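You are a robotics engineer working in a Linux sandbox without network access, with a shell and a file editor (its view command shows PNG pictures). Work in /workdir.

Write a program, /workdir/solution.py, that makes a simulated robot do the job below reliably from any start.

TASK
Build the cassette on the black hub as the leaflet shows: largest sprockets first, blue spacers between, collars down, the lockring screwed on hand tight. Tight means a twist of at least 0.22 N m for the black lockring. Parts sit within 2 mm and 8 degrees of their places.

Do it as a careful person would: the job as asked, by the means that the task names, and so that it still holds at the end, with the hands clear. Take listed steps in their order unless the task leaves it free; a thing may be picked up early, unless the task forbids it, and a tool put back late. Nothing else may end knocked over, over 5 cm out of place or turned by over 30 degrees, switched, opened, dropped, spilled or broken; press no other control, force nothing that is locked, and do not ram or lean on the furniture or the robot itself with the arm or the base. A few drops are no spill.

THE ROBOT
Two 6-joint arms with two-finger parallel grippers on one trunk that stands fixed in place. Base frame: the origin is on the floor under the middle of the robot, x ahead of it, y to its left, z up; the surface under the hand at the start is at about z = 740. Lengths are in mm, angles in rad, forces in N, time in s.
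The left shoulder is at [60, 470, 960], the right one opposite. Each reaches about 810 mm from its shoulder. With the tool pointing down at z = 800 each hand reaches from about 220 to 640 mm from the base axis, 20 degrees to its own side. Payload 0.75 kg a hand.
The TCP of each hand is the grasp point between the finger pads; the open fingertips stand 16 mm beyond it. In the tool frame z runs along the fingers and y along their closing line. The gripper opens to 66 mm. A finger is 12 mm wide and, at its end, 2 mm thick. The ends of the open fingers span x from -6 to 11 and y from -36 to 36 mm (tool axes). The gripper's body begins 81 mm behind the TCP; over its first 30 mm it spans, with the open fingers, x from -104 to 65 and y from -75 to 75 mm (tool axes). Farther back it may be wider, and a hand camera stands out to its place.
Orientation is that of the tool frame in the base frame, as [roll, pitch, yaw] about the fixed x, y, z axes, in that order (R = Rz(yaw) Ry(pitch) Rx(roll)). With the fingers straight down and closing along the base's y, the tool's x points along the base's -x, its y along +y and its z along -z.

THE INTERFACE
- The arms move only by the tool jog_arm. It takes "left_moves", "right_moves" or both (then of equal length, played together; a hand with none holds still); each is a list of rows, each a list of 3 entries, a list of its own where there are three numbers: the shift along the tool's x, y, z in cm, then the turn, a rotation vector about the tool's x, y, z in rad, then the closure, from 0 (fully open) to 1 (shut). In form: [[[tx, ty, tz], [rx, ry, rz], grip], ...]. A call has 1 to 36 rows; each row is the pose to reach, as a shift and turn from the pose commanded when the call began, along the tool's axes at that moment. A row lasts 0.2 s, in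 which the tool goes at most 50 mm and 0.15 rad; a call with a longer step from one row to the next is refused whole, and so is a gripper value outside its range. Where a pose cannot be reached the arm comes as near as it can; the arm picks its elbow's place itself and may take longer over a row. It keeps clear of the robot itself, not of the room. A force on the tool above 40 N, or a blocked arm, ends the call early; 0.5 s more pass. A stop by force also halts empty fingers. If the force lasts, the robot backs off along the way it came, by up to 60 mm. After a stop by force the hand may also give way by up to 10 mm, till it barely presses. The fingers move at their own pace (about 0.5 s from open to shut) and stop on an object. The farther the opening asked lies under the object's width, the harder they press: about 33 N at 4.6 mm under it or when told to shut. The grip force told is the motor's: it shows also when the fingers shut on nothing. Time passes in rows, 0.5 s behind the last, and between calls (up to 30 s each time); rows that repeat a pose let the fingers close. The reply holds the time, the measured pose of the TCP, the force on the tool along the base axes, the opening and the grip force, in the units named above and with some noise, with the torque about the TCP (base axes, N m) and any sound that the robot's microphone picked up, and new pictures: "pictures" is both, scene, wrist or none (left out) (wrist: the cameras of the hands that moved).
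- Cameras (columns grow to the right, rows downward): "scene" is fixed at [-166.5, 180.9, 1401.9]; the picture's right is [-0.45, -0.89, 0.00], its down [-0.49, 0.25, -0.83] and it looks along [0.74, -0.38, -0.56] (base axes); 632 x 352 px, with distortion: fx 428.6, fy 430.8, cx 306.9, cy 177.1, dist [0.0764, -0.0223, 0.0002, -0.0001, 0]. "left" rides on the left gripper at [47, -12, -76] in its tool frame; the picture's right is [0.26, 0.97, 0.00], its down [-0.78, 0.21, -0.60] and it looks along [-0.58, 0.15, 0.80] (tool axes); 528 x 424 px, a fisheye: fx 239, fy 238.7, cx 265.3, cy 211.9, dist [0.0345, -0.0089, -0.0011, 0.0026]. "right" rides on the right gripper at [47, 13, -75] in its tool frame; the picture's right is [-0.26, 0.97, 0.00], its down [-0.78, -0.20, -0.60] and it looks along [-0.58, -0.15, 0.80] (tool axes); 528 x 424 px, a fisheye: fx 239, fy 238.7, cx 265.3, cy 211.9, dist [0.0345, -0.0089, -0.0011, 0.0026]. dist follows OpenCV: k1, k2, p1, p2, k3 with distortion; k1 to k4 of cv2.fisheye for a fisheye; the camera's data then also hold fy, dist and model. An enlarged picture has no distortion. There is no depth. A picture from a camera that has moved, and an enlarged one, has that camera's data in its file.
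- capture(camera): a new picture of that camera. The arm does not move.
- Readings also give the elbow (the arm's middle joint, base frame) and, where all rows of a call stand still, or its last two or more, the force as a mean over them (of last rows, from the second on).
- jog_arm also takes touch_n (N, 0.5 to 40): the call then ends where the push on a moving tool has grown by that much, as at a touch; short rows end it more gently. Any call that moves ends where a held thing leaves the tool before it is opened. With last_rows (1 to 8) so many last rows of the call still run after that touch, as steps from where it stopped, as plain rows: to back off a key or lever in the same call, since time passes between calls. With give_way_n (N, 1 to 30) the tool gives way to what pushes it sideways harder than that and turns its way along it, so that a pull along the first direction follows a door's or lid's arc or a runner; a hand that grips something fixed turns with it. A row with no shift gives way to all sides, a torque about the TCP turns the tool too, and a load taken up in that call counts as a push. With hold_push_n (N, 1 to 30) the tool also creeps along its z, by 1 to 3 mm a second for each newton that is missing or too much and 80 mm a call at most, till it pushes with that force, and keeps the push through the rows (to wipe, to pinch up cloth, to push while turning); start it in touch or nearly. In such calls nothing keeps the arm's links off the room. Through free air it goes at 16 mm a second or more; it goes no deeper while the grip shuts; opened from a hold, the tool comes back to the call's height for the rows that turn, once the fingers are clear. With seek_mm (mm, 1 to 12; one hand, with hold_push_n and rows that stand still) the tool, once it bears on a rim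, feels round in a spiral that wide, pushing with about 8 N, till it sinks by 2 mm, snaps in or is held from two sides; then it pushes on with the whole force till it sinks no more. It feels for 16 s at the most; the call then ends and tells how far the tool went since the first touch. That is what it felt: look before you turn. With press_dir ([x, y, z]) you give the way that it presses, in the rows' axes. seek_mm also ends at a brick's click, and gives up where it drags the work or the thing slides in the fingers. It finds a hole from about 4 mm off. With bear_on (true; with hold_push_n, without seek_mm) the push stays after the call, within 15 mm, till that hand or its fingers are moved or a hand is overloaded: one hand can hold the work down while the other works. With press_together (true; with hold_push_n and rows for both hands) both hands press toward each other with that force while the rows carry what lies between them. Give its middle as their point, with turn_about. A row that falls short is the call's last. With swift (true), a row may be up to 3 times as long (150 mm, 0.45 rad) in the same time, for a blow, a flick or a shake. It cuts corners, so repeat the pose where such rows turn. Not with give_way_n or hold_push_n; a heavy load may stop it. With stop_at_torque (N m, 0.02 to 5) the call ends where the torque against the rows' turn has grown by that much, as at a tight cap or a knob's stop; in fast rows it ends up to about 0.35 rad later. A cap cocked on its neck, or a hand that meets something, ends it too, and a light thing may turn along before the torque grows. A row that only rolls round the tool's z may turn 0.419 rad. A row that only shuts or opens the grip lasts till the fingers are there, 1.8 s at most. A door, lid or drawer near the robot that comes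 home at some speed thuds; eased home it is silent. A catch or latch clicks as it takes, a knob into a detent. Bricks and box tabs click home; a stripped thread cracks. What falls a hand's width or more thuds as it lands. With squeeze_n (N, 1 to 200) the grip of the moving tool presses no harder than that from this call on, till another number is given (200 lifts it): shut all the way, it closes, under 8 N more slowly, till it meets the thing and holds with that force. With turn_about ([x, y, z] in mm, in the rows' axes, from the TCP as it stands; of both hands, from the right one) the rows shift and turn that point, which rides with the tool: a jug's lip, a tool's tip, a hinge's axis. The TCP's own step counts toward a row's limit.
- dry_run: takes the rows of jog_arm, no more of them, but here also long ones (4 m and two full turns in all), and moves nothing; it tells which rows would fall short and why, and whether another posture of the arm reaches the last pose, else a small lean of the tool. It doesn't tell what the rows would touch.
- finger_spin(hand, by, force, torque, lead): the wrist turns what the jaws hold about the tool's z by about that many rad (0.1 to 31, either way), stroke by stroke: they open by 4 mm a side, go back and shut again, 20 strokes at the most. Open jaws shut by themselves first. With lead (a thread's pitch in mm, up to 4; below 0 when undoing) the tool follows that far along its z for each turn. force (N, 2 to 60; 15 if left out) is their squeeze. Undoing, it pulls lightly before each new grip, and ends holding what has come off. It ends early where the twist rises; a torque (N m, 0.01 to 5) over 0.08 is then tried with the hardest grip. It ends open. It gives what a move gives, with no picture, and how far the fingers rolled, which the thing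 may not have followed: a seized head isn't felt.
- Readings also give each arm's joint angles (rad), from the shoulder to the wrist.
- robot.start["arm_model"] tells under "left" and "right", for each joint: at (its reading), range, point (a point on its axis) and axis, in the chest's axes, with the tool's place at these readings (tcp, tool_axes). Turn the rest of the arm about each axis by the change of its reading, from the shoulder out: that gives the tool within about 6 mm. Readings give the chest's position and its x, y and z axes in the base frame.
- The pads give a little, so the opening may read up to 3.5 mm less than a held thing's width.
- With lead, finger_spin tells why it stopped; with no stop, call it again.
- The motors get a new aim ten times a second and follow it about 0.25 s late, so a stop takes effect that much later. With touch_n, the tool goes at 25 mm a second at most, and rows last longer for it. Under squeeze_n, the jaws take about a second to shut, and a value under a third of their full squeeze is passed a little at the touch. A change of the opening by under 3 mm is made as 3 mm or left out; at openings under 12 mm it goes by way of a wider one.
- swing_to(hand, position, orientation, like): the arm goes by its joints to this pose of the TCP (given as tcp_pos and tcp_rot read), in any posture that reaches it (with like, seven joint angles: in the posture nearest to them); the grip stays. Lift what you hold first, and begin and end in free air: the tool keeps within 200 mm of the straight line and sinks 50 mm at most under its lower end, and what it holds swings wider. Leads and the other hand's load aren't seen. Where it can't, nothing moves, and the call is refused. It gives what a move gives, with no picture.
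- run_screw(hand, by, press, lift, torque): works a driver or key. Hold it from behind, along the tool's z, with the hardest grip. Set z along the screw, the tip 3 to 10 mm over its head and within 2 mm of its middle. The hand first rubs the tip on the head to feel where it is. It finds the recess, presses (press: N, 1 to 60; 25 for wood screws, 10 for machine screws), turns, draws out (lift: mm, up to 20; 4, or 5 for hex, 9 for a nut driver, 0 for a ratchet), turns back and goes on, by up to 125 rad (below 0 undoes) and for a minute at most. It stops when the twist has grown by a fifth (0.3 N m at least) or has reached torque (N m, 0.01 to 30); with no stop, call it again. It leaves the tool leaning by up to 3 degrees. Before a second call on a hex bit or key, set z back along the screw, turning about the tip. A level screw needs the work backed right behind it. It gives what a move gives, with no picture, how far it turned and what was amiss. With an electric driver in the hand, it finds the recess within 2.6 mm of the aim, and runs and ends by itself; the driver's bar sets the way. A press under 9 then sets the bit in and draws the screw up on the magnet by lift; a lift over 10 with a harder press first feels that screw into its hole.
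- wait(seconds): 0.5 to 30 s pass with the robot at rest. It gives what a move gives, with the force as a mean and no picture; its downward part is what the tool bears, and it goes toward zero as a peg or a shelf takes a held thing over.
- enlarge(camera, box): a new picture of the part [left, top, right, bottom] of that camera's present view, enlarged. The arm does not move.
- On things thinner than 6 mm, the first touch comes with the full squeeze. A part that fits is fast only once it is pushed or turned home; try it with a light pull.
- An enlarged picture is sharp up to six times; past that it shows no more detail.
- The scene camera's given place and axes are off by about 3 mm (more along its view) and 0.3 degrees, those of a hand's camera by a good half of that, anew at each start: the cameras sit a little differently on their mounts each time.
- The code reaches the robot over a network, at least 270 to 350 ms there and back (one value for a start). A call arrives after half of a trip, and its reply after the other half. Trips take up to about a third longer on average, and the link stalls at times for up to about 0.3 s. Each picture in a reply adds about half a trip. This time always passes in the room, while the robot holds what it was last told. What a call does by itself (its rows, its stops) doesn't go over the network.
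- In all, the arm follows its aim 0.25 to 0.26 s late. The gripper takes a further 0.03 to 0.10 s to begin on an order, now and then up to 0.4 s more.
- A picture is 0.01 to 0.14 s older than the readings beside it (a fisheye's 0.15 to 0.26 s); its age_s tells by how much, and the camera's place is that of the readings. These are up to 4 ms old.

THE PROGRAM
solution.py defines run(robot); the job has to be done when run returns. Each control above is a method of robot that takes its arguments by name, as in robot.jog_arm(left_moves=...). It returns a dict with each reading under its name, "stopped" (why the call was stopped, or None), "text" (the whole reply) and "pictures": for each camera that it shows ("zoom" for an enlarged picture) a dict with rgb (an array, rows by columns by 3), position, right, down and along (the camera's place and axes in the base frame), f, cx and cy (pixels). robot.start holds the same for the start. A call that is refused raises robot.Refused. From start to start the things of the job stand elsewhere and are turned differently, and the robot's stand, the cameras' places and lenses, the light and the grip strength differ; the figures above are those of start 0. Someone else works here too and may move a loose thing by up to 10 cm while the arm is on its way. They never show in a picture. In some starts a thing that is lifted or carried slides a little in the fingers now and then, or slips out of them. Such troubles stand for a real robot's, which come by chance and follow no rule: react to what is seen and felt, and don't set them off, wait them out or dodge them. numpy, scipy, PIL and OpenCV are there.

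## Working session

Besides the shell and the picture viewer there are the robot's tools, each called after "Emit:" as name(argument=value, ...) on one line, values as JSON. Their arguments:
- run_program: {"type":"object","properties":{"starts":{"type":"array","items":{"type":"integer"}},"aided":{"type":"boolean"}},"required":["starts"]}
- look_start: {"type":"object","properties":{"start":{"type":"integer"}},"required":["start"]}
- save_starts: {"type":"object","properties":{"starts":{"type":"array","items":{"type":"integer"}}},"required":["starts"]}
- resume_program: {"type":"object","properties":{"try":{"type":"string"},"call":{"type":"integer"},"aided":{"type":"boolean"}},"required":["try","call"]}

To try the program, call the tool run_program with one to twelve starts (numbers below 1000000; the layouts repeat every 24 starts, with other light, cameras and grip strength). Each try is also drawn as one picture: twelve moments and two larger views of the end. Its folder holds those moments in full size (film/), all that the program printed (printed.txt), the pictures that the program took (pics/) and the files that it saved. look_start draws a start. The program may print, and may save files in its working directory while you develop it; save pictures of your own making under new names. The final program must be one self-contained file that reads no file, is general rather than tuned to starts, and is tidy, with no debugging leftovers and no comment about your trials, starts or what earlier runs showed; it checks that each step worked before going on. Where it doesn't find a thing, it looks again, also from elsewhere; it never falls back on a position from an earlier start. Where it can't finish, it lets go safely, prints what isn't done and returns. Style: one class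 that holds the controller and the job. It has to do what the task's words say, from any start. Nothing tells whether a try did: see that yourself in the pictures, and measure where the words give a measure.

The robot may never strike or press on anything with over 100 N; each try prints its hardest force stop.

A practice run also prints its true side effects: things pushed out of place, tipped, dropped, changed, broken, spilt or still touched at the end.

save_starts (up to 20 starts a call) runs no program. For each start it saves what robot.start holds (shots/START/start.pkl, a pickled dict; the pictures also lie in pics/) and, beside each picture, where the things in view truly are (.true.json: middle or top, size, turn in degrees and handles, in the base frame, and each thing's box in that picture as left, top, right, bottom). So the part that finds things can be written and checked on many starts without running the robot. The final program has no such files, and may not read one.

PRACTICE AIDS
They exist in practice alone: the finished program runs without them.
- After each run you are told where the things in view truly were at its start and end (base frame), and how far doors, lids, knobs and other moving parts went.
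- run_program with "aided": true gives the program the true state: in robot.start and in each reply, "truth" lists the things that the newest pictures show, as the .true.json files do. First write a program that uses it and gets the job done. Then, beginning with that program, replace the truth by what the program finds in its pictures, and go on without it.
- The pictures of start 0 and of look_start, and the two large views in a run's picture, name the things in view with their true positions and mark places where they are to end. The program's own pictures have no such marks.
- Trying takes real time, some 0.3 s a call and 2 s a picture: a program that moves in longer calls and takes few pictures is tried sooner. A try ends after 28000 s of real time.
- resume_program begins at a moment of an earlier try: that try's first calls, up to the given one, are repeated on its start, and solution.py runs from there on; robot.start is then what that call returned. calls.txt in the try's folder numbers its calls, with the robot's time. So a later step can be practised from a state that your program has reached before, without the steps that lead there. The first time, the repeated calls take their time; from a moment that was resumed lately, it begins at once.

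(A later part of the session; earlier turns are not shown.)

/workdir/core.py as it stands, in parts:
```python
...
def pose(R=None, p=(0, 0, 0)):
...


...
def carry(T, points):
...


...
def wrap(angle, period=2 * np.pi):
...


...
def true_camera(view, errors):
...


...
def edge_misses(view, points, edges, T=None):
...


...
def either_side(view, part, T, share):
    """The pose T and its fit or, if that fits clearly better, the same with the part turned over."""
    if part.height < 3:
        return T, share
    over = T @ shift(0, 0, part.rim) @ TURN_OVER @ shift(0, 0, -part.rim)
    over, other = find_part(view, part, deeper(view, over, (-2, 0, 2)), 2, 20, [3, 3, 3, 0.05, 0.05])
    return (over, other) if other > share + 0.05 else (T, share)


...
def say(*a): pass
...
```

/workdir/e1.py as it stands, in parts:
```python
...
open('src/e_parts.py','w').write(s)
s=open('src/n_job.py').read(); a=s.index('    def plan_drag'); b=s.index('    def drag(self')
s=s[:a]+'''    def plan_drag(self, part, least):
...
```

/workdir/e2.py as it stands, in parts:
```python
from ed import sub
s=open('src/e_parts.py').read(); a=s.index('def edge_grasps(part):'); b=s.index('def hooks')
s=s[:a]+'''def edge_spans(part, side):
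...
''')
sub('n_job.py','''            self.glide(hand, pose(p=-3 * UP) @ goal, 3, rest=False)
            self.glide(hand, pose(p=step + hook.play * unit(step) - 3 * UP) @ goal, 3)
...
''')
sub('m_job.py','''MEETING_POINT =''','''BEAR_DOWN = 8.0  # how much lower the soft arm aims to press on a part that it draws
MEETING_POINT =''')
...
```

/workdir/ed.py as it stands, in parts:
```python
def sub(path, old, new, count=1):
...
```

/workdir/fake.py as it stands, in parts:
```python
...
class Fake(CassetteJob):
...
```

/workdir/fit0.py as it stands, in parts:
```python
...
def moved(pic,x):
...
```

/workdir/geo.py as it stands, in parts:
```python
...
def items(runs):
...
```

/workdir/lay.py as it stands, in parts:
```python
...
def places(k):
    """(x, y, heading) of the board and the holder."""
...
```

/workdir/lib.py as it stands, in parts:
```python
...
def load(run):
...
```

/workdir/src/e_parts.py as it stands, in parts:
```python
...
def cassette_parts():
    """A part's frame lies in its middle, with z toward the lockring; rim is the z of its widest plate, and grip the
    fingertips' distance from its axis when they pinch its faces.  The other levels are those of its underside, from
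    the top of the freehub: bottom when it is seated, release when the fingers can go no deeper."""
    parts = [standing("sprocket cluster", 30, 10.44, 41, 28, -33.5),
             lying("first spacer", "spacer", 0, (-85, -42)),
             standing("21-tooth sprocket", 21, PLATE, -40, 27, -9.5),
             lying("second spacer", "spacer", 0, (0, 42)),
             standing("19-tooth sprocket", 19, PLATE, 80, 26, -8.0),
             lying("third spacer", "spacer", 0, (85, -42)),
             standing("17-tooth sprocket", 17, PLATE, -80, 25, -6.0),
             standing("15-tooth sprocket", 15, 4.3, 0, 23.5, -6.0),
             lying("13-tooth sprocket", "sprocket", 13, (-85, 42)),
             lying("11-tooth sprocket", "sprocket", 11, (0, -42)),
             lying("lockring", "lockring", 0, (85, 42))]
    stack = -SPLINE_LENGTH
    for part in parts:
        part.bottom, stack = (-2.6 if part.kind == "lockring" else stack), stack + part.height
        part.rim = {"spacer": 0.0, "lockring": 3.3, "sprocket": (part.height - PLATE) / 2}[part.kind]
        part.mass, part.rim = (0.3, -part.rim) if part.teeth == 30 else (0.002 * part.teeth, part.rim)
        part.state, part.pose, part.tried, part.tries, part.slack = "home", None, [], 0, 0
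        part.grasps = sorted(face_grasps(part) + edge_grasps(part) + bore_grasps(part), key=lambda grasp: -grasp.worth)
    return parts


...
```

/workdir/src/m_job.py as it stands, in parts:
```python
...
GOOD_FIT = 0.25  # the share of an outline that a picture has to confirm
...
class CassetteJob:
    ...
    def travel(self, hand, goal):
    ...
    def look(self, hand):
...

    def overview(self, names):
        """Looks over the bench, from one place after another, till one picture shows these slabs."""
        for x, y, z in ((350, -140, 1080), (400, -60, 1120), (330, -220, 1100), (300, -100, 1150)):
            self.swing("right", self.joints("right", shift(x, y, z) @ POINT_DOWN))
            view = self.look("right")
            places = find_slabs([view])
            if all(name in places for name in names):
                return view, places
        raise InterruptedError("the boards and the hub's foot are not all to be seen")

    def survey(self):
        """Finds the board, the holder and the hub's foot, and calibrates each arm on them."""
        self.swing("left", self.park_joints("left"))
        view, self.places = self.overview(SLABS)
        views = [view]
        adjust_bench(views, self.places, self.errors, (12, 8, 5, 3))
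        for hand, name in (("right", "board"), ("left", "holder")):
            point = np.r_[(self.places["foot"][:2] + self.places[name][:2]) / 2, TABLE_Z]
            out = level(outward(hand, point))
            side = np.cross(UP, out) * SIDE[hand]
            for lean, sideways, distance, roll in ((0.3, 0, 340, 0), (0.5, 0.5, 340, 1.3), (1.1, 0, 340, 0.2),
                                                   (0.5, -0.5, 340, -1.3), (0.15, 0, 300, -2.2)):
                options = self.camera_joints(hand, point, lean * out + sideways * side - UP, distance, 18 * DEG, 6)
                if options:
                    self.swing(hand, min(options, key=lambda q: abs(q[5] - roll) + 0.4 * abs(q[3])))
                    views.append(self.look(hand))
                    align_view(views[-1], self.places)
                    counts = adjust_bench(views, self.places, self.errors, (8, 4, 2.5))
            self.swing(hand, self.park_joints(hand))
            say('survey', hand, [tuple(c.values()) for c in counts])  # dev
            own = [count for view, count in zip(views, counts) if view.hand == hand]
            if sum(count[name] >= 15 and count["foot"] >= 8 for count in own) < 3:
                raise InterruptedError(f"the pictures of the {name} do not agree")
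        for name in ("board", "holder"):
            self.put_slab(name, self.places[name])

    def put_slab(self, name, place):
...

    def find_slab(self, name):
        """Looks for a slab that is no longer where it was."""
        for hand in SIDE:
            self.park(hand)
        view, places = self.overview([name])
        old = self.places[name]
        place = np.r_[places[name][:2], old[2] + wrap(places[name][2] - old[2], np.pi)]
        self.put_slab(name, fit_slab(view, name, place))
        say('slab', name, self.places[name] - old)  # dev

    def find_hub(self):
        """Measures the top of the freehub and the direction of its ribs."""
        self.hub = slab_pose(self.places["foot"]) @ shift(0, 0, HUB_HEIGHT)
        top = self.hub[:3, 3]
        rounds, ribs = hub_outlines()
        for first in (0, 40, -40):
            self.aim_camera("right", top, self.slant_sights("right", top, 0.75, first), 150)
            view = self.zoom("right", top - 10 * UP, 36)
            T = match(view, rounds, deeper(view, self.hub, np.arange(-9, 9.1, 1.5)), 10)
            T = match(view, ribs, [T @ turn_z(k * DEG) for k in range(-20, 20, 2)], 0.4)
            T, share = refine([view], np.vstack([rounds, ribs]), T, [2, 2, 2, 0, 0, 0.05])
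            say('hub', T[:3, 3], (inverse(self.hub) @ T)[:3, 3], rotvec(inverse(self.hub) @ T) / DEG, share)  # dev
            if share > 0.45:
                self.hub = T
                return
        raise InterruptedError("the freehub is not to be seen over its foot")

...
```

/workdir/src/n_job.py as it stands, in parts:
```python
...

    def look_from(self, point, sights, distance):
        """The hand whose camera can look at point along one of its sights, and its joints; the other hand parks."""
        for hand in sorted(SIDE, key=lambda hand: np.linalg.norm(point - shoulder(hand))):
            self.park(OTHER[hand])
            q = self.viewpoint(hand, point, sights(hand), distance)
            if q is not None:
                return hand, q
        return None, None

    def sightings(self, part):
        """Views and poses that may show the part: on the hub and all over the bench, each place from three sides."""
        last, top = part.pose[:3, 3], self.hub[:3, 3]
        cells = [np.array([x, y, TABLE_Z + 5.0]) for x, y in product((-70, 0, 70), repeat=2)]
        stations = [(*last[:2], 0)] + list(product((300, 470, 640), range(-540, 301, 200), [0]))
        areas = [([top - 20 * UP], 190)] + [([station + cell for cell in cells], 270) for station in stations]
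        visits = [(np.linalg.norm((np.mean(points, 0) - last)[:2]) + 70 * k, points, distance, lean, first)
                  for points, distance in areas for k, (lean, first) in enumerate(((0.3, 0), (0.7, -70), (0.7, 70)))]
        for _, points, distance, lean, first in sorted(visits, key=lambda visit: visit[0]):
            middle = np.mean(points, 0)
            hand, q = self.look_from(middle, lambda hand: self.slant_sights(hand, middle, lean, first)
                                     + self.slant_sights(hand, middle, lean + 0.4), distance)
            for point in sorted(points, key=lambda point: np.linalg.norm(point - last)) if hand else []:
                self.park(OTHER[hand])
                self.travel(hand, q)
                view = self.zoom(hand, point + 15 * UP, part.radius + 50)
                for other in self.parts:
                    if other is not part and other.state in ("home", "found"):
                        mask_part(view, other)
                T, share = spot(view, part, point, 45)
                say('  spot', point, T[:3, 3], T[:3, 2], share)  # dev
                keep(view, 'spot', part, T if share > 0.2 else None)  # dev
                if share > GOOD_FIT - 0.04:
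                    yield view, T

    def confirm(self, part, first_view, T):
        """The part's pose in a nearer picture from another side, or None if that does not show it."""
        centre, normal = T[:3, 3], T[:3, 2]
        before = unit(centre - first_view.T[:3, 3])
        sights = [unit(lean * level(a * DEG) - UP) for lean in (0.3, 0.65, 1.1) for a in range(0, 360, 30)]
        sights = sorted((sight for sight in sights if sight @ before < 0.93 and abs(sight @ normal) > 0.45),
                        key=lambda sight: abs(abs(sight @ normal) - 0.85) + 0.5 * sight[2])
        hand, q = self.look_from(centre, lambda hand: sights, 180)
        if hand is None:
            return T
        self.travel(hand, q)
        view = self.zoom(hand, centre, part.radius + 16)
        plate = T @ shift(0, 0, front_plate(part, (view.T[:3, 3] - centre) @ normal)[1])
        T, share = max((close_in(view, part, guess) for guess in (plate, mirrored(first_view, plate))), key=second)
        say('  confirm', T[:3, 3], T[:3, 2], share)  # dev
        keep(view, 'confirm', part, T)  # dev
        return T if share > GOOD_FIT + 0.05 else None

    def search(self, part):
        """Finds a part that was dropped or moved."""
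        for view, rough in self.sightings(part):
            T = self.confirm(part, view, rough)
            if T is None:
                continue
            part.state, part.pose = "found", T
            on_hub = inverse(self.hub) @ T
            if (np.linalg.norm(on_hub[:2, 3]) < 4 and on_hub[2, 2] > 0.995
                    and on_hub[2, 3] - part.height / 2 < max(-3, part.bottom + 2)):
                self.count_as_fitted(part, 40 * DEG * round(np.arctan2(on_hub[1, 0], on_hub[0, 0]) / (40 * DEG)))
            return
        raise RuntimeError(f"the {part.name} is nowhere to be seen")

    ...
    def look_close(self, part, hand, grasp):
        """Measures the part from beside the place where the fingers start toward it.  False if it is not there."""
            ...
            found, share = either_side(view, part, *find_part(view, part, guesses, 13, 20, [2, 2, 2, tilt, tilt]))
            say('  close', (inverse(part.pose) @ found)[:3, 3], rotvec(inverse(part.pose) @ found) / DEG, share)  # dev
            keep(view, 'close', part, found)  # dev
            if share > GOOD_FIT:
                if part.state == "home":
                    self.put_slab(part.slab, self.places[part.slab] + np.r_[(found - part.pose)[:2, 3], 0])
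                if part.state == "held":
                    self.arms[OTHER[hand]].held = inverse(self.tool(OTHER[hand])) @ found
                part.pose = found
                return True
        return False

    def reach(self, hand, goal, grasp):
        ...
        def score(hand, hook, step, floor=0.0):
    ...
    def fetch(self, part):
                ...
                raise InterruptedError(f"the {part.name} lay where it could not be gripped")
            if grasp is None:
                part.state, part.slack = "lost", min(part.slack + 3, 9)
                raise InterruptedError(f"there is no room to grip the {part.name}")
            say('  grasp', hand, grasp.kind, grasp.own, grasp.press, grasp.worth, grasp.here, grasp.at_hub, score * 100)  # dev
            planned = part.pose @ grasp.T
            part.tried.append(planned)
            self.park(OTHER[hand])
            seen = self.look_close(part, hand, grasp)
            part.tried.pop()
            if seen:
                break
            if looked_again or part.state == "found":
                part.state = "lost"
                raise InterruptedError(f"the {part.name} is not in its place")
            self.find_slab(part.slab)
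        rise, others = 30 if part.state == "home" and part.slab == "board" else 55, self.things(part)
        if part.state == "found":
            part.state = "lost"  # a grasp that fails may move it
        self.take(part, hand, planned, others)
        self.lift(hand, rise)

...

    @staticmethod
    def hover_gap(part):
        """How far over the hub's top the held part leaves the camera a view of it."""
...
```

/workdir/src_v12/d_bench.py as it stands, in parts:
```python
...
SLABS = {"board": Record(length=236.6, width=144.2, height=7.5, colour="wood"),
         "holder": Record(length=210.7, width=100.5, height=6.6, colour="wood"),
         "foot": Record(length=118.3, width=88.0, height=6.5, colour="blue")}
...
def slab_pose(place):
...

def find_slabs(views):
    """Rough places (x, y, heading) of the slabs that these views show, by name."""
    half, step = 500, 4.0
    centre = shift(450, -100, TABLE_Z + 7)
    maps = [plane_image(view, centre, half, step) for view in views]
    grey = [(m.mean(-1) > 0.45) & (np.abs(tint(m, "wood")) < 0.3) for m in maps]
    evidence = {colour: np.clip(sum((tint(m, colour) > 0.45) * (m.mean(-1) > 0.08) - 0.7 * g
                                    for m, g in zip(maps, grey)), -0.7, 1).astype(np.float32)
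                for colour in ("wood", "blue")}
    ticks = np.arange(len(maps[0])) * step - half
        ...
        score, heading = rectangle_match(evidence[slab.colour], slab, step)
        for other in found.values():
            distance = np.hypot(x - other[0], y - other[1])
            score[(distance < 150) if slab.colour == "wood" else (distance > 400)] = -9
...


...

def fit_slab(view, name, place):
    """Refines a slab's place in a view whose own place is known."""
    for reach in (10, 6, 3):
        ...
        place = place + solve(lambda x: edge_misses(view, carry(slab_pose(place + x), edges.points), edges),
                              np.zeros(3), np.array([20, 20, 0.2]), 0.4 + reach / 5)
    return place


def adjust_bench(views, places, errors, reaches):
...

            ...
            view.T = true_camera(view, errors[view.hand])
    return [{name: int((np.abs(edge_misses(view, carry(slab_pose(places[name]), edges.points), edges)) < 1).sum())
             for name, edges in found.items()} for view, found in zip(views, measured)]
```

```bash
cd /workdir && python3 - <<'EOF'
from ed import sub
sub('d_bench.py','''def find_slabs(views):
    """Rough places (x, y, heading) of the slabs that these views show, by name."""''','''def find_slabs(views, before=()):
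    """Rough places (x, y, heading) of the slabs that these views show, by name; near those seen before, if any."""''')
sub('d_bench.py','''        for other in found.values():
            distance''','''        if name in before:
            score[np.hypot(x - before[name][0], y - before[name][1]) > 130] = -9
        for other in found.values():
            distance''')
sub('d_bench.py','''    """Refines a slab's place in a view whose own place is known."""''','''    """Refines a slab's place in a view whose own place is known; returns it with the outline points seen."""''')
sub('d_bench.py','''                              np.zeros(3), np.array([20, 20, 0.2]), 0.4 + reach / 5)
    return place
''','''                              np.zeros(3), np.array([20, 20, 0.2]), 0.4 + reach / 5)
    return place, points_seen(view, place, edges)
''')
sub('d_bench.py','''def fit_slab(view''','''def points_seen(view, place, edges):
    return int((np.abs(edge_misses(view, carry(slab_pose(place), edges.points), edges)) < 1).sum())


def fit_slab(view''')
sub('d_bench.py','''    return [{name: int((np.abs(edge_misses(view, carry(slab_pose(places[name]), edges.points), edges)) < 1).sum())
             for name, edges in found.items()} for view, found in zip(views, measured)]''','''    return [{name: points_seen(view, places[name], edges) for name, edges in found.items()}
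            for view, found in zip(views, measured)]''')
s=open('src/m_job.py').read()
a=s.index('    def find_slab(self, name):'); b=s.index('    def find_hub(self):')
s=s[:a]+'''    def find_slab(self, name):
        """Measures a slab anew, as it may have been moved."""
        old = self.places[name]
        middle = slab_pose(old)[:3, 3]
        hand, q = self.look_from(middle, lambda hand: self.slant_sights(hand, middle, 0.3), 330)
        if hand is None:
            return
        self.travel(hand, q)
        view = self.look(hand)
        rough = find_slabs([view], self.places).get(name, old)
        starts = old, np.r_[rough[:2], old[2] + wrap(rough[2] - old[2], np.pi)]
        place, count = max((fit_slab(view, name, start) for start in starts), key=second)
        say('slab', name, place - old, count, rough - old)  # dev
        if count >= 25:
            self.put_slab(name, place)

'''+s[b:]
open('src/m_job.py','w').write(s)
sub('m_job.py','''    def overview(self, names):
        """Looks over the bench, from one place after another, till one picture shows these slabs."""''','''    def overview(self):
        """Looks over the bench, from one place after another, till one picture shows all the slabs."""''')
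sub('m_job.py','if all(name in places for name in names):','if len(places) == len(SLABS):')
sub('m_job.py','self.overview(SLABS)','self.overview()')
# move look_from to the looking section
s=open('src/n_job.py').read()
a=s.index('    def look_from(self'); b=s.index('    def sightings(self')
blk=s[a:b]; s=s[:a]+s[b:]; open('src/n_job.py','w').write(s)
sub('m_job.py','''    @staticmethod
    def slant_sights''',blk+'''    @staticmethod
    def slant_sights''')
sub('n_job.py','''        """Views and poses that may show the part: on the hub and all over the bench, each place from three sides."""''',
'''        """Views that may show the part, with its pose and fit: of the hub and all the bench, each from three sides."""''')
sub('n_job.py','yield view, T\n','yield view, T, share\n')
sub('n_job.py','''    def confirm(self, part, first_view, T):
        """The part's pose in a nearer picture from another side, or None if that does not show it."""''','''    def confirm(self, part, first_view, T, share):
        """The part's pose and fit in a nearer picture from another side; without room for one, a lesser fit."""''')
sub('n_job.py','''        if hand is None:
            return T
''','''        if hand is None:
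            return T, share - 0.05
''')
sub('n_job.py','''        return T if share > GOOD_FIT + 0.05 else None
''','''        return T, share
''')
sub('n_job.py','''        """Finds a part that was dropped or moved."""
        for view, rough in self.sightings(part):
            T = self.confirm(part, view, rough)
            if T is None:
                continue
''','''        """Finds a part that was dropped or moved.  Where it seemed to be before and was not, it has to fit better."""
        for sighting in self.sightings(part):
            T, share = self.confirm(part, *sighting)
            if share < GOOD_FIT + 0.05 + 0.06 * sum(np.linalg.norm(T[:3, 3] - place) < 20 for place in part.misses):
                continue
''')
sub('n_job.py','''                part.pose = found
                return True
        return False
''','''                part.pose, part.misses = found, []
                return True
        part.misses.append(part.pose[:3, 3])
        return False
''')
sub('n_job.py','''            seen = self.look_close(part, hand, grasp)
            part.tried.pop()
            if seen:
                break
            if looked_again or part.state == "found":
''','''            seen = self.look_close(part, hand, grasp)
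            if seen or part.state == "home":
                part.tried.pop()
            if seen:
                break
            if looked_again or part.state == "found":
''')
sub('e_parts.py','''        part.state, part.pose, part.tried, part.tries, part.slack = "home", None, [], 0, 0
''','''        part.state, part.pose, part.tried, part.misses, part.tries, part.slack = "home", None, [], [], 0, 0
''')
EOF
python3 build.py; cat lib.py; cat > t_slab.py <<'EOF'
from lib import *
import sys
rng=np.random.default_rng(0)
for run in sys.argv[1:]:
    D=load(run); out=[]
    for v in D.views[1:11]:
        view=mkview(v) if 'mkview' in globals() else v
        view.T=true_camera(view,D.errors[view.hand])
        name='board' if view.hand=='right' else 'holder'
        old=D.places[name]+np.r_[rng.uniform(-70,70,2),rng.uniform(-.3,.3)]
        rough=find_slabs([view],{**D.places,name:old}).get(name,old)
        starts=old,np.r_[rough[:2],old[2]+wrap(rough[2]-old[2],np.pi)]
        fits=[fit_slab(view,name,s) for s in starts]; p,c=max(fits,key=second)
        out.append(f'{name[0]} {np.linalg.norm((p-D.places[name])[:2]):.0f} ({fits[0][1]},{fits[1][1]})')
    print(run,out)
EOF
```

```text
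import pickle, numpy as np, cv2, m
from core import *
np.set_printoptions(linewidth=200, suppress=True, precision=2)
def load(run):
    D = pickle.load(open(f'/workdir/runs/{run}/log.pkl', 'rb'))
    for k, d in enumerate(D['views']):
        D['views'][k] = Record(**d)
    return Record(**D)
def bgr(rgb, gain=0.55, gamma=0.8):
    return np.ascontiguousarray((255 * np.clip(rgb * gain, 0, 1) ** gamma).astype('u1')[..., ::-1])
def grid(im, half, step, every=10):
    for v in np.arange(-(half // every) * every, half + 1, every):
        p = int(round((v + half) / step)); c = (0, 255, 0) if v == 0 else (0, 200, 200) if v % (5 * every) == 0 else (90, 90, 0)
        o = im.copy(); cv2.line(o, (p, 0), (p, im.shape[0]), c, 1); cv2.line(o, (0, p), (im.shape[1], p), c, 1); im = cv2.addWeighted(o, 0.5, im, 0.5, 0)
    return im
def dots(im, px, c=(0, 255, 0), s=1.0, r=1):
    for p in px:
        if np.all(np.abs(p) < 5000): cv2.circle(im, tuple(int(round(v)) for v in ((p + 0.5) * s - 0.5) * 16), int(r * 16), c, -1, cv2.LINE_AA, 4)
    return im
```

```bash
cd /workdir && sed -i 's/view=mkview(v) if .*/view=v; view.rgb=view.rgb.astype(np.float32)\/view.balance; view.rgb=view.rgb.astype(np.float32); view.free=np.ones(view.rgb.shape[:2],np.float32)/' t_slab.py && python3 t_slab.py 047_start122 047_start121 047_start115 047_start118 046_start103 046_start108; python3 - <<'EOF'
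from fake import *
for k in range(24):
    j=Fake(k); out=[]
    for name in ('board','holder'):
        middle=slab_pose(j.places[name])[:3,3]
        hand,q=j.look_from(middle, lambda hand: j.slant_sights(hand, middle, 0.3), 330)
        out.append(hand)
    print(k,out,end='; ')
EOF
```

```text
047_start122 ['b 51 (12,12)', 'b 67 (9,9)', 'b 35 (0,0)', 'b 73 (8,8)', 'b 72 (3,3)', 'h 67 (5,5)', 'h 3 (31,31)', 'h 63 (1,1)', 'h 3 (49,49)', 'h 3 (10,50)']
047_start121 ['b 1 (49,67)', 'b 1 (12,41)', 'b 1 (23,64)', 'b 2 (51,51)', 'b 1 (26,58)', 'h 13 (4,44)', 'h 13 (5,51)', 'h 13 (0,62)', 'h 13 (20,50)', 'h 13 (10,53)']
047_start115 ['b 1 (28,60)', 'b 1 (15,56)', 'b 1 (0,41)', 'b 1 (11,44)', 'b 1 (1,51)', 'h 8 (39,44)', 'h 9 (3,49)', 'h 9 (61,62)', 'h 9 (8,51)', 'h 9 (10,52)']
047_start118 ['b 1 (2,60)', 'b 2 (2,41)', 'b 1 (20,60)', 'b 1 (21,59)', 'b 1 (2,64)', 'h 10 (56,58)', 'h 10 (0,46)', 'h 10 (1,43)', 'h 10 (40,40)', 'h 10 (6,45)']
046_start103 ['b 0 (31,68)', 'b 0 (29,39)', 'b 0 (6,65)', 'b 0 (28,62)', 'b 0 (24,64)', 'h 1 (0,54)', 'h 1 (6,48)', 'h 1 (29,63)', 'h 1 (7,57)', 'h 1 (13,55)']
046_start108 ['b 1 (2,71)', 'b 2 (6,44)', 'b 1 (4,56)', 'b 1 (3,51)', 'b 1 (20,56)', 'h 16 (3,59)', 'h 16 (5,49)', 'h 16 (5,51)', 'h 16 (1,46)', 'h 16 (5,54)']
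0 ['right', 'left']; 1 ['right', 'left']; 2 ['right', 'left']; 3 ['right', 'left']; 4 ['right', 'right']; 5 ['right', 'left']; 6 ['right', 'left']; 7 ['right', 'left']; 8 ['right', 'left']; 9 ['right', 'left']; 10 ['right', 'left']; 11 ['right', 'left']; 12 ['right', 'left']; 13 ['right', 'left']; 14 ['right', 'left']; 15 ['right', 'left']; 16 ['right', 'left']; 17 ['right', 'left']; 18 ['right', 'left']; 19 ['right', 'left']; 20 ['right', 'left']; 21 ['right', 'left']; 22 ['right', 'left']; 23 ['right', 'left']; 
```

```bash
cd /workdir && python3 build.py final && awk 'length>120{print FILENAME": "FNR": "length}' solution.py; python3 -m pyflakes solution.py 2>&1 | head; python3 fake.py 10 | cut -c1-150; python3 build.py src/z_dev.py
```

```text
python3.13: No module named pyflakes
== layout 10 [495.    70.    -1.28] [ 403.4 -262.    -1.4]
   sprocket cluster   carry 389 grasp left face True 0.0 1.0 0.31 0.29 30.53
   first spacer       carry 363 grasp right rim True 0.0 1.0 0.87 0.77 90.28
   21-tooth sprocket  carry 598 grasp left face True 0.0 1.0 0.66 0.34 38.19
   second spacer      carry 371 grasp right rim True 0.0 1.0 0.84 0.77 89.89
   19-tooth sprocket  carry 1040 grasp right face True 0.0 1.0 0.41 None 8.17|meeting left face True 1.0 0.77 0.34 0.43 [ 64.46  11.25 101.79 -25.66  
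   third spacer       carry 429 grasp right rim True 0.0 1.0 0.85 0.77 90.05
   17-tooth sprocket  carry 535 grasp left face True 0.0 1.0 0.78 0.34 39.43
   15-tooth sprocket  carry 398 grasp left face True 0.0 1.0 0.41 0.35 37.53
   13-tooth sprocket  carry 374 grasp right rim True 0.0 1.0 0.78 0.76 87.89
   11-tooth sprocket  carry 366 grasp right rim True 0.0 1.0 0.88 0.77 90.81
   lockring           carry 365 grasp right rim True 0.0 1.0 0.86 0.77 90.49|ring margin 0.64|ring margin 0.83|ring margin 0.64
   rows 2452 cpu 13
```

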